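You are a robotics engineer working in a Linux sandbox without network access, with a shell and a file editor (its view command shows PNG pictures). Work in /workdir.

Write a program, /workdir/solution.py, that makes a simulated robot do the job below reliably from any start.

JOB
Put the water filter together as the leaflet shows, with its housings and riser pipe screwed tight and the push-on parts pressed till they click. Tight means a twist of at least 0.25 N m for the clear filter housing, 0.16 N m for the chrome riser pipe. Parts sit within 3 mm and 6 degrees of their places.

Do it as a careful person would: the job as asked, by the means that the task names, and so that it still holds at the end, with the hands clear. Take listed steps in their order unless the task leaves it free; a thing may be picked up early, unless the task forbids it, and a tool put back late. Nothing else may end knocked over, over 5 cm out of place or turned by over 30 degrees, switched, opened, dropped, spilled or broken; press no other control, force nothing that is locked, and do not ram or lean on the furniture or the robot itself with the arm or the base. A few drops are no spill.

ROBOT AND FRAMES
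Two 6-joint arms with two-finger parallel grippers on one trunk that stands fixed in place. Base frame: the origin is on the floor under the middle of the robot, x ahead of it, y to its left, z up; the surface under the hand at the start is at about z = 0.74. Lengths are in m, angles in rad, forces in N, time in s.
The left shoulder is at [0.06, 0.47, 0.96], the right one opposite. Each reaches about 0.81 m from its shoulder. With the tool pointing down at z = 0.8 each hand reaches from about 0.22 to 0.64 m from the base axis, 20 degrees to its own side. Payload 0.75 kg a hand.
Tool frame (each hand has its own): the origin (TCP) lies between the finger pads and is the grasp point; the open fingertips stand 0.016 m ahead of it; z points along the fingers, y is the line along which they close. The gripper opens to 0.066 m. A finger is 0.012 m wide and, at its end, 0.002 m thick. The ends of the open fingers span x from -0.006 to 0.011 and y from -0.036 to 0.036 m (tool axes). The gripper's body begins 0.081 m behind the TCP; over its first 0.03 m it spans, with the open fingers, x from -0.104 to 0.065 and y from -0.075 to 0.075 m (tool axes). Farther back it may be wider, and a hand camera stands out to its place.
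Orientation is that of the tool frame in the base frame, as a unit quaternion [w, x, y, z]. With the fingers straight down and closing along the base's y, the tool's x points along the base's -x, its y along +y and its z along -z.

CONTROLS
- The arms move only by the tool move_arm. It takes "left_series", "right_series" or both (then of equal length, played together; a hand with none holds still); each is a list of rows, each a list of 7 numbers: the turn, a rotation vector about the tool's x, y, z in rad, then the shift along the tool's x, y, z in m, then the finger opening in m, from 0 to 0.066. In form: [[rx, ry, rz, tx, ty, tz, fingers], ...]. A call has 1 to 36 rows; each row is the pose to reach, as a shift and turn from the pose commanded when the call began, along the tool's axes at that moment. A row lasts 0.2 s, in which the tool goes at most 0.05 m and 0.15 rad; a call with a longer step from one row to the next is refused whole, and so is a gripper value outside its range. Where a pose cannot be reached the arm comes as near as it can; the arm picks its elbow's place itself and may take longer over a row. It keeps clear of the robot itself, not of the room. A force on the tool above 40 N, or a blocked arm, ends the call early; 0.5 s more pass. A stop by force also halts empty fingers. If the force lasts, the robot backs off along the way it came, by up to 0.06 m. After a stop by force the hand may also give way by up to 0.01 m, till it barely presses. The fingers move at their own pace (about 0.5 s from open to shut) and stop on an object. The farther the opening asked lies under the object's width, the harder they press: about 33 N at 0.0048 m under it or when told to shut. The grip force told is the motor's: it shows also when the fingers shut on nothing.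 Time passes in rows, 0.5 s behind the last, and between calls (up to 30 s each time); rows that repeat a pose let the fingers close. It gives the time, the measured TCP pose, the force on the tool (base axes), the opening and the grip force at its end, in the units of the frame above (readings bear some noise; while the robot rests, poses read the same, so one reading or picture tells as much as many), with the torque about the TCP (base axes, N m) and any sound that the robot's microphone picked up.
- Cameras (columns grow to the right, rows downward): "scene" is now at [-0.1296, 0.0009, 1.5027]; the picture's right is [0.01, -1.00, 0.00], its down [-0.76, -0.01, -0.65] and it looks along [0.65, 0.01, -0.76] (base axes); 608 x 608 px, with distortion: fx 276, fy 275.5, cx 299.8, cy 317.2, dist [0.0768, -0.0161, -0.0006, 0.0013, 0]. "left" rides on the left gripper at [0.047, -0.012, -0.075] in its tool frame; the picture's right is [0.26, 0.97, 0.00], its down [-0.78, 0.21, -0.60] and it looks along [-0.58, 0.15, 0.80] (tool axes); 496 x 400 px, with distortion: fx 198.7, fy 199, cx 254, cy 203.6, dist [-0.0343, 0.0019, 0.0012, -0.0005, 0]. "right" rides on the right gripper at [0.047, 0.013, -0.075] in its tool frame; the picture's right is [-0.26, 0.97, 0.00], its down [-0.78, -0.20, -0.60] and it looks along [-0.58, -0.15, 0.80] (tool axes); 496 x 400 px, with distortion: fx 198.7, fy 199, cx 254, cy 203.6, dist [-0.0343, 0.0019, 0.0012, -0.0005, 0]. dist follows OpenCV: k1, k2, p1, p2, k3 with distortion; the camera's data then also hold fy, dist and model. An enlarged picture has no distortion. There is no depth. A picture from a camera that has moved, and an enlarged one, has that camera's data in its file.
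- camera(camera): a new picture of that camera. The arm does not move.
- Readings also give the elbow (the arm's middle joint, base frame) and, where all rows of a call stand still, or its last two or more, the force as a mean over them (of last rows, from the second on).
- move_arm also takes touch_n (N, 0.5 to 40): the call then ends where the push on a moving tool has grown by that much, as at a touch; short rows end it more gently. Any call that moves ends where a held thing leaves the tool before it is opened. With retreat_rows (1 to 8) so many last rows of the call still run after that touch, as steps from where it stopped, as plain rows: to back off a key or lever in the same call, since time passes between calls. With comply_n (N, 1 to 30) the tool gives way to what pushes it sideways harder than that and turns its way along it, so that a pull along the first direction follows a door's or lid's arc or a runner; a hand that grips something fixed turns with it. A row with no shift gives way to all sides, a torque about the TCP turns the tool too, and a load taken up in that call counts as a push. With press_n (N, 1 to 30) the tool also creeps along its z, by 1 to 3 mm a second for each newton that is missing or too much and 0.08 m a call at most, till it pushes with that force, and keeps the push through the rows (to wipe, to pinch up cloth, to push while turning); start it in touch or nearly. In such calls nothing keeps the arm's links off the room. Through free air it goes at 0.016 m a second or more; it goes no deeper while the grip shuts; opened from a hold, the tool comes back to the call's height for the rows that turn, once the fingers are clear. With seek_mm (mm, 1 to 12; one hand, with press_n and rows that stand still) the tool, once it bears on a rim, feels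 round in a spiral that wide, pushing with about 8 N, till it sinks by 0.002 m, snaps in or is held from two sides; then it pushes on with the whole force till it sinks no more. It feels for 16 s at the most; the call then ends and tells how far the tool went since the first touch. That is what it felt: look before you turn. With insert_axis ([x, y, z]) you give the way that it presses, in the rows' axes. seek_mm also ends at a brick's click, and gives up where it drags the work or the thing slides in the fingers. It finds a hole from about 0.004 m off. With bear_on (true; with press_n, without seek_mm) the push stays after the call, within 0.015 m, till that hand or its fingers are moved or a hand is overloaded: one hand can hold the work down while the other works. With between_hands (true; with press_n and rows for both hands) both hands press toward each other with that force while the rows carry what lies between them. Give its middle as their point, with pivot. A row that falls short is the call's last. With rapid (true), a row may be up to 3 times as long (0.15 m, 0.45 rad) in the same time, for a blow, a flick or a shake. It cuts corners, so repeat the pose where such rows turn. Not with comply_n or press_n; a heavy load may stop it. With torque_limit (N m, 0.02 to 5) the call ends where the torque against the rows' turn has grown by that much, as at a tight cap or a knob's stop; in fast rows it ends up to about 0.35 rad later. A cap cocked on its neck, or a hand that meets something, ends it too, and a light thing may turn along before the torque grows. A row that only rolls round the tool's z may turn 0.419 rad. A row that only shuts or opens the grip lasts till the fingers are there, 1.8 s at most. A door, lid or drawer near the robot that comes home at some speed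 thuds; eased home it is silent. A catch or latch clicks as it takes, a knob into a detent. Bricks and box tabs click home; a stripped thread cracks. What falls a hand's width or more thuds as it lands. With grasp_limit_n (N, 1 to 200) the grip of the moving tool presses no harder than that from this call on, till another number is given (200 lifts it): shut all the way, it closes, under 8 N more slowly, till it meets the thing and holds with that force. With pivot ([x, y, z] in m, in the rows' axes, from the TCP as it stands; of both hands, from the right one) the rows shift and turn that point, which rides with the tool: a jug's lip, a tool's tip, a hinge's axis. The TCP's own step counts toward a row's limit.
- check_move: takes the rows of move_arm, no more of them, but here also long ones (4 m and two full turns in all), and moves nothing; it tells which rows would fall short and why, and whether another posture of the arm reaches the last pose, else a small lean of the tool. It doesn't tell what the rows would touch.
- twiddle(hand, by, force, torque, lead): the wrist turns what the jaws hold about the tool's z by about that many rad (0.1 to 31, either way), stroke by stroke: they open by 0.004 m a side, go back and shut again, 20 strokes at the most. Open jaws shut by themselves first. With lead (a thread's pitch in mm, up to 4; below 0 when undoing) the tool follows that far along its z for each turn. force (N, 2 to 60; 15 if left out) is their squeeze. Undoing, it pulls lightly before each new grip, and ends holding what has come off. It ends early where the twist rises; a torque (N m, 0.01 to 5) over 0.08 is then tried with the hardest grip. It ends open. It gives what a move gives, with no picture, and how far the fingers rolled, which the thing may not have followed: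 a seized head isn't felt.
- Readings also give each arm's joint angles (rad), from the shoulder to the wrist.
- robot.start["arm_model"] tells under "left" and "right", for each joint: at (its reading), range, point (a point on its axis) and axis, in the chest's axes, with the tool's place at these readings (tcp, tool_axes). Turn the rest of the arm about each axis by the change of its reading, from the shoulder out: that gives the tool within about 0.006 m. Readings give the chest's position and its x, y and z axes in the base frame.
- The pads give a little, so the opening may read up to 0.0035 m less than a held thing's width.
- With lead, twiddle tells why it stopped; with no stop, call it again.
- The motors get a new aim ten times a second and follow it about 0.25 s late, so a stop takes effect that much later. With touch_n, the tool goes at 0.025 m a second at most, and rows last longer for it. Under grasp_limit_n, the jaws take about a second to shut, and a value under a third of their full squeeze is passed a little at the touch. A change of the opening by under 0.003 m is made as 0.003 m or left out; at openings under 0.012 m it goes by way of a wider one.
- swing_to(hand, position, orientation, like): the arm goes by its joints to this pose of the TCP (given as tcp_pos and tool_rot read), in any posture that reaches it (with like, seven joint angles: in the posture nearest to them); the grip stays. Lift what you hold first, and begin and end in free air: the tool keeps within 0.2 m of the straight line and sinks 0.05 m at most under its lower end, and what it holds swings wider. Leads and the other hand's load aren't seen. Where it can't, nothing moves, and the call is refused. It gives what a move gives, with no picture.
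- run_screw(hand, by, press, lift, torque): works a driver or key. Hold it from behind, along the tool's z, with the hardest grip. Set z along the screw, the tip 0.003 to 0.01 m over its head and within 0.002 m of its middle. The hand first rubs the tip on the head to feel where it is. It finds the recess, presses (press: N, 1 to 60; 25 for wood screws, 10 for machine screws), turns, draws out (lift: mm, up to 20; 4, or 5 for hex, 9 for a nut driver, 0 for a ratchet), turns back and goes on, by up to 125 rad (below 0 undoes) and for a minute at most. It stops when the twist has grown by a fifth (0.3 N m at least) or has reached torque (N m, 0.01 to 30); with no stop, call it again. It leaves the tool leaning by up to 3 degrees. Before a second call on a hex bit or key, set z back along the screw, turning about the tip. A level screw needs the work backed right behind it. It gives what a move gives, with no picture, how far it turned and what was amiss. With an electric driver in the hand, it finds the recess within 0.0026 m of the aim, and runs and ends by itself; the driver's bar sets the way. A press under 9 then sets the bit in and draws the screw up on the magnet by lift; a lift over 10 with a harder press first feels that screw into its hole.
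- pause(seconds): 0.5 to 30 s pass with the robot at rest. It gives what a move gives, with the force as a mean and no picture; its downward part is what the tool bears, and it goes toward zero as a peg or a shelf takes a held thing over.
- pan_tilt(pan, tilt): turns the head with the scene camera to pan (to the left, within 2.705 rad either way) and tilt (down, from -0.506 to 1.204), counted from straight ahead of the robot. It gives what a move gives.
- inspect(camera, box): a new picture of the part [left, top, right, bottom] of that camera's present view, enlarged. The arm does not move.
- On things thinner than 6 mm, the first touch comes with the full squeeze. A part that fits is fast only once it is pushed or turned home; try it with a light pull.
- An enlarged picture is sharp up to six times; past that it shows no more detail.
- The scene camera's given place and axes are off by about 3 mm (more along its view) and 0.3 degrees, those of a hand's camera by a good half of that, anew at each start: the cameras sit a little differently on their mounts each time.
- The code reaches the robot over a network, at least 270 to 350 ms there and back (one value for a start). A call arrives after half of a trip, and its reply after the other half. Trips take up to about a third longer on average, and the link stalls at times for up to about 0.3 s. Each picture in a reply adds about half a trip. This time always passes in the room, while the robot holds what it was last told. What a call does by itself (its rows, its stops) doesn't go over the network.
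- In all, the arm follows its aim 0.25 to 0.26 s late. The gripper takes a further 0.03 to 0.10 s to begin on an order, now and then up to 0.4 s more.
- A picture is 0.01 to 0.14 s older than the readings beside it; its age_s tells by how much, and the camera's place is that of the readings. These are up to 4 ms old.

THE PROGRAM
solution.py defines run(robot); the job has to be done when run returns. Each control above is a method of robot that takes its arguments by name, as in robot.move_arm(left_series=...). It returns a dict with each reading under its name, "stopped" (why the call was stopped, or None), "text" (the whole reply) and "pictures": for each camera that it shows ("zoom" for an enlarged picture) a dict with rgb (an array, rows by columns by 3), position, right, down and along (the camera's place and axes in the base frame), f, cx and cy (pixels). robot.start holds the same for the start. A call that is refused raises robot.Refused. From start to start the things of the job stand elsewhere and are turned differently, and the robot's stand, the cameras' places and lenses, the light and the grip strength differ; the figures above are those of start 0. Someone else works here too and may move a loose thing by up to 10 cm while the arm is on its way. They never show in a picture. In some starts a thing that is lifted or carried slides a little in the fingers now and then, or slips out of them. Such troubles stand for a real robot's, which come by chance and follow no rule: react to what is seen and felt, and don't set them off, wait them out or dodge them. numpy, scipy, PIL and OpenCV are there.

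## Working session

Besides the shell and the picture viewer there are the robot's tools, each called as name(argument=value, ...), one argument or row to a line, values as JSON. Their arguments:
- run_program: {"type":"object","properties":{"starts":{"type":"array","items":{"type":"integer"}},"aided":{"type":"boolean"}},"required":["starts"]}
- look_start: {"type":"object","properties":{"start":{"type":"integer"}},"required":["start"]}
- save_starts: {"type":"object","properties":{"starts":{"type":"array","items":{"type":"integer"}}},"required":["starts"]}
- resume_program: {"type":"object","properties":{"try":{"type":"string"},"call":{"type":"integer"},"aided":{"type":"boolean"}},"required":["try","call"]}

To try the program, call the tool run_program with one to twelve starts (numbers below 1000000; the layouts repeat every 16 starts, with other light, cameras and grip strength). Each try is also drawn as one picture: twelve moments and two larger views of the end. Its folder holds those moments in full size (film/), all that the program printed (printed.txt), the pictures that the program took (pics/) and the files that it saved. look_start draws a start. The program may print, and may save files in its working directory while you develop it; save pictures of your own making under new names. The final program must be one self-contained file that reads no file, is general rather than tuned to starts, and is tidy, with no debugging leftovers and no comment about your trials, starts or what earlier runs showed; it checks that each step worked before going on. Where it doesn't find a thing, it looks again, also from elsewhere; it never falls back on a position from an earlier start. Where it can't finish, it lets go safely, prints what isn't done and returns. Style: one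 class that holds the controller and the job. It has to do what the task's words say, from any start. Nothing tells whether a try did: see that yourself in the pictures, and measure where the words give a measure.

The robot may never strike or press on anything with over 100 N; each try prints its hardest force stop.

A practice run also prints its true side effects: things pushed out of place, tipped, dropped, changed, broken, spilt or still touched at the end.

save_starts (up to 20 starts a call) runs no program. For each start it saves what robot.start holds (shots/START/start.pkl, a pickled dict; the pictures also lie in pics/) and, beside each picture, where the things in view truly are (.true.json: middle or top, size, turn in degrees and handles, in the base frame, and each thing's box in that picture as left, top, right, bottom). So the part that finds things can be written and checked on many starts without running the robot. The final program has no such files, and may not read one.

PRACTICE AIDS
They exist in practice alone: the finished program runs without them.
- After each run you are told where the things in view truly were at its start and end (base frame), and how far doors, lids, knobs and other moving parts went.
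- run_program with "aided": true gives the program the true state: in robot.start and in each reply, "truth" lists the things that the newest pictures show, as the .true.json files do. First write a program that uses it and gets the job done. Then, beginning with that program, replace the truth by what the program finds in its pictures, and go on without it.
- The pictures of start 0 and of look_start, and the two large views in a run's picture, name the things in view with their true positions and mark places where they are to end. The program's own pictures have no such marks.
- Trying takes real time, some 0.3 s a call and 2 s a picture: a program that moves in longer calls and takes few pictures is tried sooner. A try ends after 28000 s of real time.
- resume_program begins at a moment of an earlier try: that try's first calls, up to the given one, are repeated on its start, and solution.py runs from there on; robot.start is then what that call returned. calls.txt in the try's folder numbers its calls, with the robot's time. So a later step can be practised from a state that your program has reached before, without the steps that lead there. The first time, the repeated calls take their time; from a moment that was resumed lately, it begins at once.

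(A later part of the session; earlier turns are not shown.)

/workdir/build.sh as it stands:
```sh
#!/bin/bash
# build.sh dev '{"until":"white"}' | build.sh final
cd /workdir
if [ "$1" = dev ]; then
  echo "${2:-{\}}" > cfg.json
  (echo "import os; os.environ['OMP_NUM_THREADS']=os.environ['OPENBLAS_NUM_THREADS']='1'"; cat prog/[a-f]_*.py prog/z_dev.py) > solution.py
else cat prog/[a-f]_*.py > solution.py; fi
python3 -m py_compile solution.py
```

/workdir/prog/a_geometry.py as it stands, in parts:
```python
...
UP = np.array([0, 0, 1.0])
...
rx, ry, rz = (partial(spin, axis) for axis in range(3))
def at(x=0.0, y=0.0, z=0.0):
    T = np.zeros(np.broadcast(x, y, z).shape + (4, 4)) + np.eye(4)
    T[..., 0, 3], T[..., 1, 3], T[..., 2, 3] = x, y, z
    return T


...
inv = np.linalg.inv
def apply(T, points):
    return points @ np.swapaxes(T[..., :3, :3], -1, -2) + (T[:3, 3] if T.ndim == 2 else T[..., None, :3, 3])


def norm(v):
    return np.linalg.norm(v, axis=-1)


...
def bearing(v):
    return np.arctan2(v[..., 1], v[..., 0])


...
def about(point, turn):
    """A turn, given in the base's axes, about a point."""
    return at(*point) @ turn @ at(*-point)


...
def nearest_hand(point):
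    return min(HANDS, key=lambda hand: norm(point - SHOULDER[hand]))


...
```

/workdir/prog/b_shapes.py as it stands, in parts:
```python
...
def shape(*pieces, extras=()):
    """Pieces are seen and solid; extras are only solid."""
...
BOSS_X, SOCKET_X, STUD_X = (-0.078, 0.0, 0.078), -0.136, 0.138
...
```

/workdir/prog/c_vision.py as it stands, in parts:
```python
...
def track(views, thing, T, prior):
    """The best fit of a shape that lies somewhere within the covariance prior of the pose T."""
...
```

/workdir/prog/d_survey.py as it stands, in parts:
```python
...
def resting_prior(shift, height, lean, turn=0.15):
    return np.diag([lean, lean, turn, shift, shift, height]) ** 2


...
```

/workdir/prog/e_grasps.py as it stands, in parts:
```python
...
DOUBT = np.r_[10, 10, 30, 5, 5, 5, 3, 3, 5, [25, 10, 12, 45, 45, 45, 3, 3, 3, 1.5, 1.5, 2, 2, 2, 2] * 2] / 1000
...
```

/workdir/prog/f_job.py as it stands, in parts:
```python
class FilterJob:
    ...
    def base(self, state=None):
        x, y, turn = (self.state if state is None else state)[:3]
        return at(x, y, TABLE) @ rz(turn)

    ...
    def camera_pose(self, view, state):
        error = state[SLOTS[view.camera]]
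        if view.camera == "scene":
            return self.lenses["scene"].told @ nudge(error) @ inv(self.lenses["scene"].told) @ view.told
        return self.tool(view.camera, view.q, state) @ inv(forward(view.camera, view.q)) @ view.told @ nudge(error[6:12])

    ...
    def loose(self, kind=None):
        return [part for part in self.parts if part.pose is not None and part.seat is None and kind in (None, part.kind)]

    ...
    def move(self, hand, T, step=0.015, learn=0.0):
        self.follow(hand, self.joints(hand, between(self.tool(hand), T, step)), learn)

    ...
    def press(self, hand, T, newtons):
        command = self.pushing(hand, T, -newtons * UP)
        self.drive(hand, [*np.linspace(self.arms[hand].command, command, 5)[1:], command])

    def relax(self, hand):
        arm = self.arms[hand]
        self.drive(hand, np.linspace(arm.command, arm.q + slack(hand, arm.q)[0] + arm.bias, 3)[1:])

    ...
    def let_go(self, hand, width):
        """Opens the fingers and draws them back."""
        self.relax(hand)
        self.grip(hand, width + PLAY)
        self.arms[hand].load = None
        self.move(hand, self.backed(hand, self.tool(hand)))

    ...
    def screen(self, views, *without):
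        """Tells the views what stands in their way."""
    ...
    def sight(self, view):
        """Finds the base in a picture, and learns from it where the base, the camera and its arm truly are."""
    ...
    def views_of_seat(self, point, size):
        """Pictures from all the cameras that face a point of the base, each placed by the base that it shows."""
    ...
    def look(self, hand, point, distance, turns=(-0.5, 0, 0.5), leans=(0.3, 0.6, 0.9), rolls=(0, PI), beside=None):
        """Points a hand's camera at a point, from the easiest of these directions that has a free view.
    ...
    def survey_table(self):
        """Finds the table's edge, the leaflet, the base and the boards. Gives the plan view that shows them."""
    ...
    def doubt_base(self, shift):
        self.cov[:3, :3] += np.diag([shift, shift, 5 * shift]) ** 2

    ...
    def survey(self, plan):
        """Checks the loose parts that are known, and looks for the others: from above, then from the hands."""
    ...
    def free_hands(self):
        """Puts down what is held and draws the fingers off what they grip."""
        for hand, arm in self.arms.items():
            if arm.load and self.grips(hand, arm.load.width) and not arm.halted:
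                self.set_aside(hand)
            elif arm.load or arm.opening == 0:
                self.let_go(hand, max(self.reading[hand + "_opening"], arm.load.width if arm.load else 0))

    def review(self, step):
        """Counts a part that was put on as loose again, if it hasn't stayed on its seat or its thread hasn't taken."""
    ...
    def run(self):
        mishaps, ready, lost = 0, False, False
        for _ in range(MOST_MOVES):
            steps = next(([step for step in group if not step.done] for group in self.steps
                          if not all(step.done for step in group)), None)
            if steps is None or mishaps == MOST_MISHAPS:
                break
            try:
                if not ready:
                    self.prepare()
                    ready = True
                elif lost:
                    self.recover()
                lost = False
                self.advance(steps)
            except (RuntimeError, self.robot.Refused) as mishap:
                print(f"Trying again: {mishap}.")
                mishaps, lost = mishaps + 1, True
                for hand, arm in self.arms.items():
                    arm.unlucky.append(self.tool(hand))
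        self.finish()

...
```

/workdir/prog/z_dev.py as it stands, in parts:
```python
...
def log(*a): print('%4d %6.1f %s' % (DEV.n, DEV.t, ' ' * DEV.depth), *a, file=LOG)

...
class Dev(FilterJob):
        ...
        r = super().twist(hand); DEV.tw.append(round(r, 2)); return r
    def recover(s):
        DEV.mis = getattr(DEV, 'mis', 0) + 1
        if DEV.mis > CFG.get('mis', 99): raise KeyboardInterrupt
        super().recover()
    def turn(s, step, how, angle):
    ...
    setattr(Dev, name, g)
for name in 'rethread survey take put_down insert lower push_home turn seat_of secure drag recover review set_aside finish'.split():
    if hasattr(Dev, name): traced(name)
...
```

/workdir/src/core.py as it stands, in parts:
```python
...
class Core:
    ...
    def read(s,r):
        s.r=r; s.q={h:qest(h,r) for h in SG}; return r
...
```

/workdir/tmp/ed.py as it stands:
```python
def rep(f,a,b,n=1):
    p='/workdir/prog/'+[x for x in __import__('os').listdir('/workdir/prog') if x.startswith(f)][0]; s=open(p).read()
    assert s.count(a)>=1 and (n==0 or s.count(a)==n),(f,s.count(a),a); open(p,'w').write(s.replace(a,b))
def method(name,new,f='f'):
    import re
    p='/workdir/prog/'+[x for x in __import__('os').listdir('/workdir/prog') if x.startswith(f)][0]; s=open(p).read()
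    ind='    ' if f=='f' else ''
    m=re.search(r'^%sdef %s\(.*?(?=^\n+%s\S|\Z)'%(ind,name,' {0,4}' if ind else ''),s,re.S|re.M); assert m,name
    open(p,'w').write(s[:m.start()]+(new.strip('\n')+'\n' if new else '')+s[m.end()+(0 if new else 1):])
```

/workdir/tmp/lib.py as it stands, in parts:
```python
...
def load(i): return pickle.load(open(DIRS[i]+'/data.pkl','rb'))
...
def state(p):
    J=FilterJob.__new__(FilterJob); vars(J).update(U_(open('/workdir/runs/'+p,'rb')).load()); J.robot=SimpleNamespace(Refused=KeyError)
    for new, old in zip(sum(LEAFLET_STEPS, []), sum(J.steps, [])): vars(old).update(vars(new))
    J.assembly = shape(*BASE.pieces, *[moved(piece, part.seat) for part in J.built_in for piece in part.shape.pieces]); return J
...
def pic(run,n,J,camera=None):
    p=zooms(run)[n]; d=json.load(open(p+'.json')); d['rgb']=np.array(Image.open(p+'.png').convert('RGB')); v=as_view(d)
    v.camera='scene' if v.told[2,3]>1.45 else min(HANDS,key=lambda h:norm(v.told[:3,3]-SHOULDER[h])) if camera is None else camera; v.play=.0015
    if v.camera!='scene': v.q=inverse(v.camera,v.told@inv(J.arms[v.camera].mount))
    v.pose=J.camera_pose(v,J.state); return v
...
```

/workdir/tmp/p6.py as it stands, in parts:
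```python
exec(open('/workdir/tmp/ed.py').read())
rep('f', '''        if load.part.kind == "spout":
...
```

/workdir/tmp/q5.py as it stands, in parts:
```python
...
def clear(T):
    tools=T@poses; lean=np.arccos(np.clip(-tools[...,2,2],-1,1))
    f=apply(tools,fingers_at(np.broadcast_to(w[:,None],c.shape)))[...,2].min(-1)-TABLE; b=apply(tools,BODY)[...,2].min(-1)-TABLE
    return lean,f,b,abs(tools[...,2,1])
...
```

```bash
cd /workdir && cat prog/c_vision.py; sed -n 1,84p prog/e_grasps.py; sed -n 128,135p prog/e_grasps.py
```

```text
# ---------------------------------------------------------------- pictures

MIX = np.array([[0.2, 0.25, 0.15], [0.7, -0.7, 0], [0.4, 0.4, -0.8]], np.float32)
UNSEEN = (255, 0, 255)
FIT_ROUNDS = ((7, 3.5), (6, 2.5), (4, 1.5), (3, 1), (3, 0.8))


def as_view(picture):
    """A picture with its lens, and with the pose that the robot tells for its camera."""
    told = pose(np.column_stack([picture["right"], picture["down"], picture["along"]]), picture["position"])
    return SimpleNamespace(rgb=picture["rgb"], told=told, pose=told, dist=picture.get("dist"),
                           focal=np.array([picture["f"], picture.get("fy", picture["f"])]),
                           middle=np.array([picture["cx"], picture["cy"]]), hides=None, play=1e-5)


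def project(view, points):
    local = apply(inv(view.pose), points)
    xy = local[..., :2] / np.maximum(local[..., 2:], 1e-3)
    if view.dist is not None:
        k1, k2, p1, p2, k3 = view.dist
        r2 = np.minimum((xy ** 2).sum(-1, keepdims=True), 4)
        xy = xy * (1 + r2 * (k1 + r2 * (k2 + r2 * k3)) + 2 * (xy @ [[p2], [p1]])) + r2 * [p2, p1]
    return xy * view.focal + view.middle


def on_level(view, pixels, z):
    """Where the rays through pixels of an undistorted picture meet a level below the camera."""
    rays = np.insert((pixels - view.middle) / view.focal, 2, 1, axis=-1) @ view.pose[:3, :3].T
    return view.pose[:3, 3] + rays * (z - view.pose[2, 3]) / np.minimum(rays[..., 2:], -0.01)


def scale_at(view, point):
    """Pixels to the metre."""
    return view.focal[0] / max(apply(inv(view.pose), point)[2], 0.02)


def in_frame(view, pixels):
    return ((pixels > 3) & (pixels < np.array(view.rgb.shape[1::-1]) - 4)).all(-1)


def seen_edges(view, thing, T):
    """The shape's edges that the picture can show: points, pixels, outward normals, is it a contour."""
    points, tangents, outward, contour = outline(thing, apply(inv(T), view.pose[:3, 3]))
    points = apply(T, points)
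    pixels = project(view, points)
    along, out = (project(view, points + 1e-4 * way @ T[:3, :3].T) - pixels for way in (tangents, outward))
    normals = unit(along)[..., ::-1] * [1, -1]
    normals *= np.where((out * normals).sum((1, 2)) < 0, -1, 1)[:, None, None]
    seen = in_frame(view, pixels).all(1) & (norm(along).min(1) > 2.5e-5 * scale_at(view, apply(T, thing.centre)))
    if view.hides:
        seen[seen] = ~view.hides(points[seen].mean(1))
    return points[seen], pixels[seen], normals[seen], contour[seen]


def nearest_edges(view, pixels, normals, reach, sigma, step, shiny):
    """For each run of points, how far off the likeliest edge lies, and how clear it is (0 to 1).

    The outline of a shiny thing is fainter than what it mirrors, so there the outermost edge counts.
    """
    offsets = np.arange(-reach, reach + 6 * shiny + 0.25, 0.5)
    probes = (pixels[:, :, None] + step * offsets[:, None] * normals[:, :, None]).astype(np.float32)
    colours = cv2.remap(view.rgb, probes.reshape(-1, len(offsets), 2), None, cv2.INTER_LINEAR, None, cv2.BORDER_REPLICATE)
    tones = colours.reshape(len(pixels), 4, -1, 3).mean(1) @ MIX.T
    slope = 2 * norm(gaussian_filter1d(tones, 1.1 if shiny else 1.4, axis=1, order=1, mode="nearest"))
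    peaks = slope[:, 1:-1] * ((slope[:, 1:-1] >= slope[:, :-2]) & (slope[:, 1:-1] > slope[:, 2:]))
    clear, appeal, count = peaks / (peaks + (3 if shiny else 8)), np.sqrt(peaks), 4 * reach - 1
    if shiny:
        appeal = clear = 1.25 * clear[:, :count] * (1 - 0.9 * np.max([clear[:, k:k + count] for k in range(3, 13)], 0))
    best = (appeal * np.exp(-0.5 * (offsets[1:count + 1] / sigma) ** 2)).argmax(1)
    rows = np.arange(len(best))
    a, b, c = (slope[rows, best + k] for k in range(3))
    return step * (offsets[best + 1] + 0.25 * np.clip((a - c) / (a - 2 * b + c - 1e-9), -1, 1)), clear[rows, best]


def fit(views, thing, T, prior, guess=None, shifts=None):
    """Lays the shape's edges on those of the pictures.

    prior is the covariance of a turn about the shape's centre and a shift, around the pose T. The fit begins
    at guess, displaced in some pictures by shifts ({index: pixels}). Each picture may slide by its play (m).
    """
    centre = apply(T, thing.centre)
    scales = [scale_at(view, centre) for view in views]
    belief = np.diag(np.r_[np.zeros(6), np.repeat([(view.play * scale) ** -2 for view, scale in zip(views, scales)], 2)])
    belief[:6, :6] = inv(prior)
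    x = np.zeros(len(belief))
    if guess is not None:
        x[:6] = size_of(about(-centre, guess @ inv(T)))
    for reach, sigma in ((0, 2),) * bool(shifts) + FIT_ROUNDS:
        rows = []
        for k in range(len(views)) if reach else shifts:
            view, step = views[k], max(1.0, 0.0004 * scales[k])
            points, pixels, normals, _ = seen_edges(view, thing, about(centre, nudge(x)) @ T)
            if len(points) < 4:
                continue
            if reach:
                shifted = pixels + x[6 + 2 * k:8 + 2 * k]
                found, clear = nearest_edges(view, shifted, normals, reach, sigma, step, thing.colour == "chrome")
            else:
                found, clear = normals.mean(1) @ shifts[k], np.full(len(points), 0.5)
            pull = np.stack([((project(view, points + 1e-5 * way) - pixels) * normals).sum(2) / 1e-5 for way in np.eye(3)], -1)
            J = np.zeros((len(points), len(x)))
            J[:, :6] = np.concatenate([np.cross(points - centre - x[3:6], pull), pull], -1).mean(1)
            J[:, 6 + 2 * k:8 + 2 * k] = normals.mean(1)
            rows.append((J / step, found / step, clear))
        if not rows:
            return SimpleNamespace(pose=T, centre=centre, offset=np.zeros(6), cov=prior, quality=0.0, count=0)
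        J, found, clear = (np.concatenate(column) for column in zip(*rows))
        change, miss = np.zeros(len(x)), found * bool(reach)
        for _ in range(5):
            weight = clear / (miss ** 2 + sigma ** 2 / 4) / 4
            information = J.T @ (J * weight[:, None]) + belief
            change = np.linalg.solve(information, J.T @ (weight * found) - belief @ x)
            miss = found - J @ change
        x = x + change
    return SimpleNamespace(pose=about(centre, nudge(x)) @ T, centre=centre, offset=x[:6], cov=inv(information)[:6, :6],
                           quality=(clear * np.exp(-0.5 * (miss / 0.7) ** 2)).sum() / (len(miss) + 3), count=len(miss))


def search(view, thing, poses, reach, coarse, paints=None):
    """Slides the shape, in each pose, over the picture by up to reach pixels: (score, pose, shift), best first."""
    templates = []
    for T in poses:
        _, pixels, normals, contour = seen_edges(view, thing, T)
        if len(pixels) < 6:
            continue
        pixels, normals = pixels.mean(1), normals.mean(1)
        parts = [(pixels, np.rint(bearing(normals) / PI * 8).astype(int) % 8, 1.0)]
        if paints:
            inner = apply(T, thing.painted[facing(thing, thing.painted, apply(inv(T), view.pose[:3, 3]))])
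            outer = (pixels + 2.5 * coarse * normals)[contour]
            parts += [(project(view, inner), 8, 1.0), (outer, 8, -0.6)]
        templates.append((T, [part for part in parts if len(part[0])]))
    if not templates:
        return []
    span = int(reach / coarse) + 1
    every = np.concatenate([pixels for _, parts in templates for pixels, _, _ in parts])
    corner = np.floor(every.min(0) / coarse - span - 2) * coarse
    size = (np.ceil((every.max(0) - corner) / coarse) + span + 3).astype(int)
    to_window = np.array([[1, 0, -corner[0]], [0, 1, -corner[1]]]) / coarse

    def window(image):
        image = cv2.GaussianBlur(image, (0, 0), 0.5 * coarse)
        return cv2.warpAffine(image, to_window, tuple(size), borderMode=cv2.BORDER_REPLICATE).astype(np.float32)

    tones = window(view.rgb) @ MIX.T
    dx, dy = cv2.Sobel(tones, -1, 1, 0) / 8, cv2.Sobel(tones, -1, 0, 1) / 8
    slopes = [norm(dx * float(np.cos(a)) + dy * float(np.sin(a))) for a in np.arange(8) * PI / 8]
    layers = [slope / (slope + 8) - 0.5 * cross / (cross + 8) for slope, cross in zip(slopes, slopes[4:] + slopes[:4])]
    if paints:
        layers.append(window(paints[thing.colour]) / 255)
    results = []
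    for T, parts in templates:
        score = np.zeros((2 * span + 1, 2 * span + 1), np.float32)
        for pixels, which, weight in parts:
            cells = np.rint((pixels - corner) / coarse).astype(int) - span
            total = np.zeros_like(score)
            for (u, v), k in zip(cells.tolist(), np.broadcast_to(which, len(cells)).tolist()):
                total += layers[k][v:v + len(score), u:u + len(score)]
            score += total * (weight / len(cells))
        _, best, _, cell = cv2.minMaxLoc(score)
        results.append((best, T, (np.array(cell) - span) * coarse))
    return sorted(results, key=lambda result: -result[0])


def track(views, thing, T, prior):
    """The best fit of a shape that lies somewhere within the covariance prior of the pose T."""
    centre = apply(T, thing.centre)
    count = int(min(30, (np.trace(prior[:3, :3]) * thing.radius ** 2) / 0.002 ** 2))
    turns = np.random.default_rng(0).multivariate_normal(np.zeros(6), prior, count)
    poses = [T] + [about(centre, nudge(turn)) @ T for turn in turns]
    reach = 0.004 + 2 * np.sqrt(np.linalg.eigvalsh(prior[3:, 3:]).max())
    starts = [(T, None)]
    for k, view in enumerate(views):
        scale = scale_at(view, centre)
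        matches = search(view, thing, poses, reach * scale, max(2, scale * 0.0008))
        starts += [(guess, {k: shift}) for _, guess, shift in matches[:1 + 2 // len(views)]]
    return max((fit(views, thing, T, prior, *start) for start in starts), key=lambda result: result.quality)


def plan_view(views):
    """Joins pictures of one camera into one that looks straight down on the table."""
    eye, step, size = views[0].pose[:3, 3], 0.0008, (1700, 1000)
    plan = as_view({"rgb": None, "position": eye, "right": [0, -1, 0], "down": [-1, 0, 0], "along": [0, 0, -1],
                    "f": (eye[2] - TABLE) / step, "cx": (0.68 - eye[1]) / step, "cy": (0.98 - eye[0]) / step})
    along, across = ((np.arange(count // 10) * 10 + 4.5) * step for count in (size[1], size[0]))
    coarse = grid(0.98 - along, 0.68 - across, [TABLE])
    plan.rgb, total = np.zeros((*size[::-1], 3), np.uint8), np.zeros(size[::-1], np.float32)
    for view in views:
        pixels = cv2.resize(project(view, coarse).reshape(size[1] // 10, -1, 2).astype(np.float32), size)
        border = np.minimum(pixels, np.float32(view.rgb.shape[1::-1]) - pixels).min(2)
        weight = np.clip(border - 3, 0, 1 if view is views[-1] else 40) ** 2
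        part, shared = cv2.remap(view.rgb, pixels, None, cv2.INTER_CUBIC), (total * weight)[::8, ::8] > 0
        gain = np.median((plan.rgb[::8, ::8][shared] + 1.0) / (part[::8, ::8][shared] + 1.0)) if shared.any() else 1
        plan.rgb = cv2.blendLinear(plan.rgb, cv2.convertScaleAbs(part, alpha=gain), total, weight)
        total += weight
    plan.rgb[total == 0] = UNSEEN
    return plan


# ---------------------------------------------------------------- grasps

STANDOFF, CRUISE, ARMS_APART = 0.065, 0.86, 0.13
ROBOT_RELIEF = relief([])
AZIMUTHS = np.arange(24) * PI / 12
LEANS, SWINGS = np.arange(0, 3.1, 0.2), np.arange(0.25, 1.8, 0.25)

# Where a part can be held: height, width, and how much less good that is than the best hold.
CARTRIDGE_HOLDS = [(0.064, 0.0286, 0), (0.045, 0.0286, 0.4), (0.072, 0.0286, 0.8)]
HOLDS = {
    "ring": [(-0.001, 0.004, 0), (0.001, 0.004, 0.7), (0.003, 0.004, 1.2)],
    "white": CARTRIDGE_HOLDS, "black": CARTRIDGE_HOLDS, "green": CARTRIDGE_HOLDS,
    "housing": [(0.062, 0.0508, 0), (0.046, 0.0508, 0.4)],
    "connector": [(0.019, 0.018, 0), (0.022, 0.018, 0.3)],
    "riser": [(0.05, 0.015, 0), (0.066, 0.015, 0.3), (0.034, 0.015, 0.4)],
    "spout": [(0.007, 0.024, 0), (0.013, 0.024, 0), (0.019, 0.024, 0), (0.033, 0.007, 2)],
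    "knob": [(0.009, 0.0256, 0), (0.005, 0.0256, 1.5)],
}


def hold(z, lean, roll, reach, y=0.0):
    """The tool in a part's frame, when the part's axis passes between the pads, reach beyond the TCP."""
    return at(0, y, z) @ aim(0, lean, roll) @ at(-0.003, 0, -reach)


@lru_cache(maxsize=None)
def grasps(kind):
    """All the ways to hold a part, each at all azimuths: tool poses in its frame, widths and costs."""
    leans = LEANS[1:6] if kind == "ring" else LEANS[:8] if HOLDS[kind] is CARTRIDGE_HOLDS else LEANS
    reaches = {"ring": (0.016,), "housing": (0.002,)}.get(kind, (0.005, 0.0085, 0.012))
    found = []
    for (z, width, cost), lean, roll, reach in product(HOLDS[kind], leans, (0, PI), reaches):
        poses = rz(AZIMUTHS) @ hold(z, lean, roll, reach, 0.0245 * (kind == "ring"))
        points = apply(inv(poses if kind == "spout" else poses[:1]), SHAPES[kind].hull)
        clash = (in_gripper(points, width + 0.003, 0) | in_gripper(points, width + PLAY, 0)).any(1)
        cost += 0.4 * lean + 2 * (lean > 1.5 and kind != "knob") + 12 * (reach - reaches[0]) + 1.2e4 * (reach - reaches[0]) ** 2
        if not clash.all():
            found.append((poses, width, np.where(clash, np.inf, np.full(len(poses), cost))))
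    return [np.array(column) for column in zip(*found)]


def obstacles(things):
    """The map of heights, widened by several margins (mm)."""
    heights = relief(things)
    return {margin: widened(heights, margin / 1000) for margin in (-2, 2, 6, 14, 28)}


def depth_in(heights, points):
    """How far the deepest of each set of points lies in the map."""
    return (heights[cells(points)] - points[..., 2]).max(-1)


def crowding(maps, hand, q, tools, widths):
    """How close the arm comes to other things in each of these poses; infinite where it would hit them."""
    body = np.concatenate([apply(tools, BODY), apply(links(hand, q)[1], FOREARM)], -2)
    cost = np.where(depth_in(maps[14], body) > -0.006, np.inf, 0.7 * (depth_in(maps[28], body) > -0.02))
    free = np.isfinite(cost)
    fingers = apply(tools[free], fingers_at(widths[free]))
    where = cells(fingers)
    depth = {margin: (maps[margin][where] - fingers[..., 2]).max(-1) for margin in (-2, 2, 6, 14)}
    cost[free] += (np.where(depth[-2] > 0.0015, np.inf, 0) + 0.4 * (depth[2] > -0.0015)
                   + np.clip((depth[2] - 0.001) * 1200, 0, 5) + np.clip((depth[6] - 0.002) * 200, 0, 1.2)
                   + np.clip((depth[14] - 0.003) * 50, 0, 0.4))
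    return cost


def best_pair(kind, picks, places):
    """The best hand and grasp for a pick and a place, and how the part is spun about its axis at the place.

    The spout alone isn't round, and stays as it is pressed on, so it is never spun.
    """
    poses, widths, costs = grasps(kind)
    spins = wrap(AZIMUTHS - AZIMUTHS[:, None])
    barred = np.where((kind == "spout") & (spins != 0), np.inf, 0)
    totals = {hand: (costs + picks[hand])[:, :, None] + places[hand][:, None] + barred for hand in picks if hand in places}
    hand = min(totals, key=lambda hand: totals[hand].min())
    k, before, after = np.unravel_index(totals[hand].argmin(), totals[hand].shape)
    return {"cost": totals[hand].min(), "hand": hand, "grasp": poses[k, before], "width": widths[k], "spin": spins[before, after]}


def best_stretch(costs, lengths):
    """The run of samples that best combines length and ease: (cost, first index, last index)."""
TILES = [(0.405, y, 0.42) for y in (0.39, 0.13, -0.13, -0.39)] + [(0.72, y, 0.51) for y in (0.35, 0, -0.35)] + [(0.6, 0, 1.7)]
PLAUSIBLE, SURE = 1.3, 1.8
# The spout is held by its round hub, which may roll between the pads by such angles.
SPOUT_ROLLS = np.arange(-4, 5) * 0.06
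# The joints' friction blurs the twist: only a reading of so many times the mark shows that a thread is tight.
BEYOND_DOUBT = 1.35
MOST_MOVES, MOST_MISHAPS = 70, 16
```

```bash
cd /workdir && cat > tmp/p68.py <<'EOF'
exec(open('/workdir/tmp/ed.py').read())
method('seat_of', '''
    def seat_of(self, step, z, leeway=1):
        """Where a part is on the base, if it is on its seat with its foot near the height z. Else None.

        With more leeway it may also stand askew there.
        """
        part, prior = step.part, resting_prior(0.0015 * leeway, 0.003, 0.03 * leeway, 0.15)
        part.seat[2, 3] = z
        for hand in (None, nearest_hand(apply(self.base(), part.seat[:3, 3]))):
            point = apply(self.base() @ part.seat, part.shape.centre / 2)
            if hand:
                self.look(hand, point, 0.2, leans=(0.6, 0.9))
            found = track(self.screen(self.views_of_seat(point, 0.2), part), part.shape, self.base() @ part.seat, prior)
            seat = inv(self.base()) @ found.pose
            if found.quality > 0.25 and norm(seat[:2, 3] - [step.x, 0]) < 0.0028 * leeway and seat[2, 2] > np.cos(0.09 * leeway):
                return seat
        return None
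''')
method('recover', '''
    def search_seat(self, step, part):
        """Looks for a lost part on its own seat. It may have dropped into place; if it stands askew, it counts as loose."""
        step.part, part.seat = part, at(step.x)
        z = step.rest if step.strokes or step.shoulder else step.seat
        seat = self.seat_of(step, z)
        if seat is None or seat[2, 3] < step.seat - 0.002:
            seat = self.seat_of(step, z, leeway=4)
            step.part = part.seat = part.pose = None
            if seat is not None and seat[2, 3] > step.seat - 0.002:
                part.pose = self.base() @ seat

    def recover(self, steps):
        """After a mishap: gets the hands clear and finds out where things are."""
        self.free_hands()
        self.doubt_base(0.003)
        plan = self.survey_table()
        for step in steps:
            if step.part:
                self.review(step)
        self.survey(plan)
        for step, part in product(steps, self.parts):
            lost = not step.part and part.kind == step.kind and part.pose is None and part.last is not None
            if lost and norm(apply(inv(self.base() @ at(step.x)), part.last)[:2]) < 0.035:
                self.search_seat(step, part)
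''')
rep('f', "self.recover()", "self.recover(steps)")
rep('z', "def recover(s):", "def recover(s, steps):")
rep('z', "super().recover()", "super().recover(steps)")
rep('z', "'rethread survey", "'search_seat rethread survey")
EOF
python tmp/p68.py && cat > tmp/e44.py <<'EOF'
def experiment(s):
    for case in range(9):
        try: os.mkdir('/workdir/tmp/case%d' % case); break
        except FileExistsError: pass
    log('CASE', case)
    for step in sum(s.steps[:6], []): step.done = True
    s.parts = [p for p in s.parts]
    lower, seat_of, take, did, blind = s.lower, s.seat_of, s.take, set(), []
    def bad(hand, step, seat):
        if step.kind in did or step.kind == 'riser' or (step.kind == 'knob' and case != 2) or (step.kind == 'spout' and case == 2): return lower(hand, step, seat)
        did.add(step.kind); load = s.arms[hand].load
        if case == 0:
            T = seat @ at(z=step.rest + .001) @ about(.005 * UP, ry(-.22)) @ load.grasp
            s.move(hand, at(z=step.rest + .003) @ seat @ load.grasp, .003); s.move(hand, T, .003); s.press(hand, T, 6); s.relax(hand); blind.append(1)
            return True
        s.move(hand, at(z=step.rest + .001) @ seat @ load.grasp, .003); s.let_go(hand, load.width)
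        raise RuntimeError('forced drop on the seat')
    def seen(step, z, leeway=1):
        r = seat_of(step, z, leeway); log('SEAT', leeway, None if r is None else (r[:3, 3] * 1000, np.degrees(np.arccos(r[2, 2]))))
        return None if blind and leeway == 1 else r
    def took(plan): blind.clear(); return take(plan)
    s.lower, s.seat_of, s.take, s.drags = bad, seen, took, 9
    s.run()
EOF
rm -rf tmp/case?; ./build.sh dev '{"exp":"/workdir/tmp/e44.py","mis":2}'
cat > tmp/o68.py <<'EOF'
exec(open('/workdir/tmp/lib.py').read())
run='067_start129'
J=state('051_start51/st/1242.pkl'); J.props=[]
for p in J.parts:
    if p.seat is None: p.pose=None
d=json.load(open('/workdir/runs/%s/pics/000_scene.json'%run)) if os.path.exists('/workdir/runs/%s/pics/000_scene.json'%run) else None
J.state[:]=0; J.state[:3]=.462,-.011,np.radians(-132); J.cov=np.diag(DOUBT**2)
sp=[p for p in J.parts if p.kind=='spout'][0]
for group in ([(1064,None),(1065,'left'),(1066,'right')],[(1068,None),(1069,'left'),(1070,'right')],[(1084,None),(1085,'right')]):
    views=[pic(run,n,J,c) for n,c in group]
    for v in views:
        if v.camera!='scene': J.arms[v.camera].q=v.q
    for v in views:
        ok=J.sight(v); ok=J.sight(v)
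    for v in views:
        v.pose=J.base()@v.on_base if v.on_base is not None else J.camera_pose(v,J.state); v.play=.00015 if v.on_base is not None else .0015
    J.screen(views,sp)
    for lee in (1,4):
        f=track(views,sp.shape,J.base()@at(STUD_X,0,.1085),resting_prior(.0015*lee,.003,.03*lee,.15)); s=inv(J.base())@f.pose
        print(group[0][0],[v.on_base is not None for v in views],lee,'q%.2f'%f.quality,s[:3,3]*1000,'tilt %.1f yaw %.1f'%(np.degrees(np.arccos(s[2,2])),np.degrees(bearing(s[:3,0]))))
    sp.seat=s; kn=[p for p in J.parts if p.kind=='knob'][0]; J.screen(views,kn)
    for lee in (1,4):
        f=track(views,kn.shape,J.base()@at(STUD_X,0,.135),resting_prior(.0015*lee,.003,.03*lee,.15)); s=inv(J.base())@f.pose
        print('   absent knob',lee,'q%.2f'%f.quality,s[:3,3]*1000)
    sp.seat=sp.pose=None
EOF
(python tmp/o68.py > tmp/o68.txt 2>&1 &) ; sleep 12; cat tmp/o68.txt
```

```text
(no output)
```

```bash
cd /workdir && sleep 5; cat tmp/o68.txt
```

```text
1064 [True, True, True] 1 q0.25 [135.2   0.2 102.9] tilt 1.7 yaw -0.2
1064 [True, True, True] 4 q0.30 [136.7  -1.1 108.4] tilt 11.7 yaw -3.0
   absent knob 1 q0.10 [137.8  -1.6 131.5]
   absent knob 4 q0.21 [137.9 -10.4 133.8]
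1068 [True, True, True] 1 q0.30 [132.5  -1.5 107.8] tilt 1.3 yaw 1.4
1068 [True, True, True] 4 q0.33 [137.6  -1.7 108.9] tilt 13.8 yaw -3.0
   absent knob 1 q0.15 [139.1  -0.3 130.5]
   absent knob 4 q0.20 [137.7 -10.  133.4]
1084 [True, True] 1 q0.29 [132.2  -3.  108.4] tilt 1.4 yaw 4.5
1084 [True, True] 4 q0.43 [136.8  -1.3 109.4] tilt 12.9 yaw 0.7
   absent knob 1 q0.15 [138.4  -1.  133.2]
   absent knob 4 q0.24 [137.8 -10.1 133. ]
```

run_program(
  starts=[1,17,33],
  aided=true,
)

```text
start 1: the program ran to its end; ended at 387 s after 209 calls; force stops 0; side effects: filter knob on the floor; picture: runs/068_start1/film.png
truly, at the start (base frame, m): white filter base middle [0.467, -0.016, 0.764], turned -135.0 degrees; red seal ring middle [0.321, 0.396, 0.757], turned 83.0 degrees; white sediment cartridge middle [0.503, -0.252, 0.788], turned 8.0 degrees; red seal ring middle [0.312, 0.318, 0.757], turned 83.0 degrees; black carbon cartridge middle [0.521, -0.413, 0.788], turned 126.0 degrees; red seal ring middle [0.303, 0.241, 0.757], turned 83.0 degrees; green mineral cartridge middle [0.568, -0.279, 0.78], turned 73.0 degrees; clear filter housing middle [0.45, 0.381, 0.793], turned 83.0 degrees; clear filter housing middle [0.441, 0.303, 0.793], turned 83.0 degrees; clear filter housing middle [0.432, 0.226, 0.793], turned 83.0 degrees; chrome riser pipe middle [0.281, -0.374, 0.759], turned 74.0 degrees; chrome swivel spout middle [0.316, -0.474, 0.749], turned 27.0 degrees; blue tap knob middle [0.442, -0.231, 0.756], turned -51.0 degrees; orange hose connector middle [0.426, -0.477, 0.749], turned 134.0 degrees; green housing board middle [0.382, 0.31, 0.747], turned -97.0 degrees; beige cartridge board middle [0.399, -0.324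, 0.751], turned -91.0 degrees
truly, at the end (base frame, m): white filter base middle [0.467, -0.016, 0.764], turned -135.0 degrees; red seal ring middle [0.321, 0.396, 0.757], turned 83.0 degrees; white sediment cartridge middle [0.503, -0.252, 0.788], turned 8.0 degrees; red seal ring middle [0.312, 0.318, 0.757], turned 83.0 degrees; black carbon cartridge middle [0.521, -0.413, 0.788], turned 126.0 degrees; red seal ring middle [0.303, 0.241, 0.757], turned 83.0 degrees; green mineral cartridge middle [0.568, -0.279, 0.78], turned 73.0 degrees; clear filter housing middle [0.45, 0.381, 0.793], turned 83.0 degrees; clear filter housing middle [0.441, 0.303, 0.793], turned 83.0 degrees; clear filter housing middle [0.432, 0.226, 0.793], turned 83.0 degrees; chrome riser pipe middle [0.283, -0.374, 0.759], turned 12.0 degrees; chrome swivel spout middle [0.316, -0.474, 0.749], turned 27.0 degrees; orange hose connector middle [0.426, -0.477, 0.749], turned 134.0 degrees; beige cartridge board middle [0.399, -0.324, 0.751], turned -91.0 degrees; water filter leaflet middle [0.764, -0.065, 0.873], turned -80.0 degrees
Trying again: forced drop on the seat.
Trying again: the knob isn't on its seat.
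Trying again: the knob isn't on its seat.

start 17: the program ran to its end; ended at 384 s after 203 calls; force stops 0; side effects: filter knob is still touched; picture: runs/068_start17/film.png
truly, at the start (base frame, m): white filter base middle [0.467, -0.016, 0.764], turned -135.0 degrees; red seal ring middle [0.321, 0.396, 0.757], turned 83.0 degrees; white sediment cartridge middle [0.503, -0.252, 0.788], turned 8.0 degrees; red seal ring middle [0.312, 0.318, 0.757], turned 83.0 degrees; black carbon cartridge middle [0.521, -0.413, 0.788], turned 126.0 degrees; red seal ring middle [0.303, 0.241, 0.757], turned 83.0 degrees; green mineral cartridge middle [0.568, -0.279, 0.78], turned 73.0 degrees; clear filter housing middle [0.45, 0.381, 0.793], turned 83.0 degrees; clear filter housing middle [0.441, 0.303, 0.793], turned 83.0 degrees; clear filter housing middle [0.432, 0.226, 0.793], turned 83.0 degrees; chrome riser pipe middle [0.281, -0.374, 0.759], turned 74.0 degrees; chrome swivel spout middle [0.316, -0.474, 0.749], turned 27.0 degrees; blue tap knob middle [0.442, -0.231, 0.756], turned -51.0 degrees; orange hose connector middle [0.426, -0.477, 0.749], turned 134.0 degrees; green housing board middle [0.382, 0.31, 0.747], turned -97.0 degrees; beige cartridge board middle [0.399, -0.324, 0.751], turned -91.0 degrees
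truly, at the end (base frame, m): white filter base middle [0.467, -0.016, 0.764], turned -135.0 degrees; red seal ring middle [0.321, 0.396, 0.757], turned 83.0 degrees; white sediment cartridge middle [0.503, -0.252, 0.788], turned 8.0 degrees; red seal ring middle [0.312, 0.318, 0.757], turned 83.0 degrees; red seal ring middle [0.303, 0.241, 0.757], turned 83.0 degrees; green mineral cartridge middle [0.568, -0.279, 0.78], turned 73.0 degrees; clear filter housing middle [0.45, 0.381, 0.793], turned 83.0 degrees; clear filter housing middle [0.441, 0.303, 0.793], turned 83.0 degrees; clear filter housing middle [0.432, 0.226, 0.793], turned 83.0 degrees; chrome riser pipe middle [0.283, -0.374, 0.759], turned 12.0 degrees; chrome swivel spout middle [0.316, -0.474, 0.749], turned 27.0 degrees; blue tap knob middle [0.052, 0.089, 0.153], turned -169.0 degrees; beige cartridge board middle [0.399, -0.324, 0.751], turned -91.0 degrees; water filter leaflet middle [0.764, -0.065, 0.873], turned -80.0 degrees; green housing board middle [0.382, 0.31, 0.747], turned -97.0 degrees
Trying again: the knob isn't on its seat.
Trying again: the knob isn't where it was.
Trying again: the knob isn't on its seat.

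start 33: the program ran to its end; ended at 417 s after 234 calls; force stops 0; side effects: filter knob is still touched; picture: runs/068_start33/film.png
truly, at the start (base frame, m): white filter base middle [0.467, -0.016, 0.764], turned -135.0 degrees; red seal ring middle [0.321, 0.396, 0.757], turned 83.0 degrees; white sediment cartridge middle [0.503, -0.252, 0.788], turned 8.0 degrees; red seal ring middle [0.312, 0.318, 0.757], turned 83.0 degrees; black carbon cartridge middle [0.521, -0.413, 0.788], turned 126.0 degrees; red seal ring middle [0.303, 0.241, 0.757], turned 83.0 degrees; green mineral cartridge middle [0.568, -0.279, 0.78], turned 73.0 degrees; clear filter housing middle [0.45, 0.381, 0.793], turned 83.0 degrees; clear filter housing middle [0.441, 0.303, 0.793], turned 83.0 degrees; clear filter housing middle [0.432, 0.226, 0.793], turned 83.0 degrees; chrome riser pipe middle [0.281, -0.374, 0.759], turned 74.0 degrees; chrome swivel spout middle [0.316, -0.474, 0.749], turned 27.0 degrees; blue tap knob middle [0.442, -0.231, 0.756], turned -51.0 degrees; orange hose connector middle [0.426, -0.477, 0.749], turned 134.0 degrees; green housing board middle [0.382, 0.31, 0.747], turned -97.0 degrees; beige cartridge board middle [0.399, -0.324, 0.751], turned -91.0 degrees
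truly, at the end (base frame, m): white filter base middle [0.467, -0.016, 0.764], turned -135.0 degrees; red seal ring middle [0.321, 0.396, 0.757], turned 83.0 degrees; white sediment cartridge middle [0.504, -0.252, 0.788], turned 7.0 degrees; red seal ring middle [0.312, 0.318, 0.757], turned 83.0 degrees; black carbon cartridge middle [0.521, -0.413, 0.788], turned 125.0 degrees; red seal ring middle [0.303, 0.241, 0.757], turned 83.0 degrees; green mineral cartridge middle [0.568, -0.279, 0.78], turned 73.0 degrees; clear filter housing middle [0.45, 0.381, 0.793], turned 83.0 degrees; clear filter housing middle [0.441, 0.303, 0.793], turned 83.0 degrees; clear filter housing middle [0.432, 0.226, 0.793], turned 83.0 degrees; chrome riser pipe middle [0.284, -0.373, 0.759], turned 12.0 degrees; chrome swivel spout middle [0.316, -0.474, 0.749], turned 27.0 degrees; orange hose connector middle [0.426, -0.477, 0.749], turned 134.0 degrees; beige cartridge board middle [0.4, -0.323, 0.751], turned -91.0 degrees
Trying again: the knob isn't on its seat.
Trying again: the knob isn't on its seat.
Trying again: the knob isn't on its seat.
```

```bash
cd /workdir; for s in 1 17 33; do echo == $s; grep -E "CASE|search_seat|SEAT|MISHAP|PLAN|track knob|CRASH|locate knob" runs/068_start$s/log.txt | cut -c1-130 | tail -22; done; sed -i 's/s.steps\[:6\]/s.steps[:4]/' tmp/e44.py; rm -rf tmp/case?
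```

```text
== 1
 101  204.9   MISHAP forced drop on the seat
 114  231.6    locate knob sr 2.96 d=[-1.2  0.1  5. ] tilt 0/180
 114  231.6  PLAN knob 0.138 right 0.2 lean0.0d az0.0 z18 spin 0.79  0.3s
 117  237.6   track knob rs q0.67 n38 off [ -5 -10   0] [ 1.7 -0.  -0.8] d=[0.5 0.1 4.2] tilt 0/180 [114. -33.  38.] t180 y-142
 130  258.9   track knob slr q0.53 n22 off [-36  -1   0] [-0.4 -0.  -2.4] d=[-0.4 -0.7  2. ] tilt 2/179 [138.   1. 165.] t179 y127
 134  262.6   track knob slr q0.51 n28 off [ 3 -1  0] [0.2 0.6 0.4] d=[ 0.1 -0.5  2.4] tilt 0/177 [137.  -1. 156.] t177 y127
 148  282.5    track knob slr q0.05 n58 off [ 0 -1  0] [ 0.3  0.7 -1.3] d=[ 88.7  61.1 133.7] tilt 0/180 
 152  287.4    track knob slr q0.08 n61 off [ 0 -3  0] [-0.  -0.1  0.5] d=[ 88.4  60.3 135.5] tilt 0/180 
 152  287.4   SEAT 1 None
 152  287.4   MISHAP the knob isn't on its seat
 164  298.8     track knob s q0.03 n21 off [0 0 0] [0.1 0.1 0.3] d=[ 88.6  60.5 135.3] tilt 0/180 
 167  313.0     track knob sr q0.06 n42 off [0 0 0] [ 0.2 -0.3 -0.3] d=[ 88.6  60.1 134.7] tilt 0/180 
 167  313.0    SEAT 1 None
 169  318.7    locate knob sr 2.96 d=[-0.1  0.2  3.7] tilt 0/180
 171  322.7  PLAN knob 0.138 right 0.0 lean0.0d az1.6 z14 spin -0.79  0.3s
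 174  328.5   track knob rs q0.62 n33 off [ 9 -4  0] [-0.7  0.6  0. ] d=[-0.8  0.8  3.7] tilt 0/180 
 186  351.3   track knob slr q0.56 n22 off [-95  -2   0] [-0.2  0.8 -1.2] d=[ 0.2 -0.6  2.8] tilt 5/179 [138.  -1. 165.] t179 y-58
 191  356.2   track knob slr q0.58 n28 off [ 1 -1  0] [-0.1  0.1  0.2] d=[ 0.2 -0.6  2.5] tilt 0/175 [139.  -1. 155.] t175 y-59
 205  376.7    track knob slr q0.07 n53 off [-1  1  0] [-0.1 -0.7 -0.5] d=[775.3 684.8 869.5] tilt 0/90 
 209  385.6    track knob slr q0.06 n61 off [0 0 0] [ 0.5  0.  -0.2] d=[775.9 685.4 869.8] tilt 0/90 
 209  385.6   SEAT 1 None
 209  385.6   MISHAP the knob isn't on its seat
== 17
 116  226.1    track knob slr q0.10 n35 off [-2 -1  0] [ 0.3  0.5 -1.3] d=[132.4 -33.7 128.7] tilt 0/90 
 120  236.3    track knob sr q0.06 n41 off [0 0 0] [ 0.4 -0.2 -0.9] d=[132.5 -34.5 129.1] tilt 0/90 
 120  236.3   SEAT 1 None
 120  236.3   MISHAP the knob isn't on its seat
 131  242.3     track knob s q0.04 n21 off [0 0 0] [-0.1  0.2 -0.6] d=[132.  -34.  129.4] tilt 0/90 
 134  257.7     track knob sr q0.05 n41 off [0 0 0] [ 0.1  0.4 -0.2] d=[132.2 -33.9 129.8] tilt 0/90 
 134  257.7    SEAT 1 None
 135  257.7    locate knob sr 2.13 d=[-2.2 -0.5 -1. ] tilt 2/90
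 139  268.2  PLAN knob 0.138 right 0.3 lean0.4u az3.1 z16 spin -2.09  0.3s
 142  276.5   track knob rs q0.23 n32 off [1 0 0] [-0.1  1.   1. ] d=[-2.3  0.5  0. ] tilt 2/90 
 142  276.5   MISHAP the knob isn't where it was
 154  298.5    locate knob sr 2.04 d=[-1.8 -0.   0.6] tilt 1/90
 155  298.5    locate knob sr 2.09 d=[-1.1  1.2  1.3] tilt 91/90
 157  303.3    locate knob sr 2.33 d=[-1.1  1.3  1.4] tilt 89/90
 157  303.3  PLAN knob 0.138 left 1.0 lean0.8u az0.0 z10 spin 0.52  0.2s
 161  316.3   track knob ls q0.53 n43 off [-8  6 -5] [ 1.5 -0.1 -1.8] d=[ 0.4  1.2 -0.4] tilt 90/90 
 176  343.1   track knob slr q0.62 n28 off [-37  10   0] [-1.  -1.7  0.9] d=[-0.3  0.1 -0.6] tilt 2/1 [139.   1. 172.] t1 y136
 181  348.2   track knob slr q0.55 n28 off [-4  1  0] [ 0.2 -0.3  0.1] d=[-0.5 -0.2  0.1] tilt 0/2 [137.  -0. 159.] t2 y136
 199  373.6    track knob slr q0.06 n59 off [0 0 0] [-0.  -0.1  0.9] d=[ 317.1 -202.4  730.9] tilt 0/90 
 203  382.9    track knob slr q0.06 n60 off [0 2 0] [-0.2  0.2  2. ] d=[ 317.1 -202.2  732. ] tilt 0/90 
 203  382.9   SEAT 1 None
 203  382.9   MISHAP the knob isn't on its seat
== 33
 131  252.2    SEAT 1 None
 132  252.2    locate knob sr 2.79 d=[-0.1 -0.3  1.4] tilt 0/179
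 136  263.2  PLAN knob 0.138 right 4.6 lean0.2d az0.8 z21 spin 0.00  0.3s
 139  272.4   track knob rs q0.54 n29 off [0 5 0] [-1.1  0.4  2. ] d=[-1.2  0.1  3.4] tilt 0/179 [173.   4.   9.] t179 y148
 154  297.5   track knob slr q0.61 n23 off [-73  -1   0] [-0.2 -0.7 -2.8] d=[ 0.5 -0.9  1.5] tilt 4/179 [139.  -0. 166.] t179 y13
 159  302.2   track knob slr q0.55 n33 off [-6  0  0] [0.1 0.  0.2] d=[ 0.4 -1.2  1.7] tilt 0/176 [138.  -1. 157.] t176 y13
 173  322.1    track knob slr q0.09 n55 off [0 2 0] [ 0.5 -0.5 -0.7] d=[ 48.9  55.9 134.3] tilt 0/180 
 177  327.3    track knob slr q0.08 n59 off [ 0 -1  0] [-1.1  0.2 -0.5] d=[ 47.4  56.6 134.5] tilt 0/180 
 177  327.3   SEAT 1 None
 177  327.3   MISHAP the knob isn't on its seat
 189  338.4     track knob s q0.04 n20 off [0 0 0] [ 0.  -0.1  0.1] d=[ 48.5  56.3 135.1] tilt 0/180 
 192  352.6     track knob sr q0.09 n41 off [0 0 0] [-0.4  0.5  2. ] d=[ 48.1  56.9 137. ] tilt 0/180 
 192  352.6    SEAT 1 None
 194  357.8    locate knob sr 2.89 d=[-0.4  0.6  3.4] tilt 0/180
 195  357.8  PLAN knob 0.138 right 0.2 lean0.0d az0.8 z18 spin 0.00  0.3s
 198  363.6   track knob rs q0.63 n38 off [  6 -14   0] [-0.5  0.4  0.4] d=[-1.   1.   3.8] tilt 0/180 
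 210  384.7   track knob slr q0.50 n29 off [-73   1   0] [ 0.2  0.1 -2.1] d=[ 0.2 -0.5  1.8] tilt 4/179 [138.  -1. 166.] t179 y-11
 215  389.5   track knob slr q0.51 n33 off [-8  1  0] [0.  0.3 0.6] d=[-0.1 -0.5  1.8] tilt 0/175 [138.  -1. 156.] t175 y-111
 230  411.0    track knob slr q0.06 n53 off [-1  0  0] [0.9 0.  0.6] d=[271.3 -93.5 735.6] tilt 0/0 
 234  415.9    track knob slr q0.07 n59 off [-1 -1  0] [-0.6  0.9 -1.5] d=[269.8 -92.7 733.5] tilt 0/0 
 234  415.9   SEAT 1 None
 234  415.9   MISHAP the knob isn't on its seat
```

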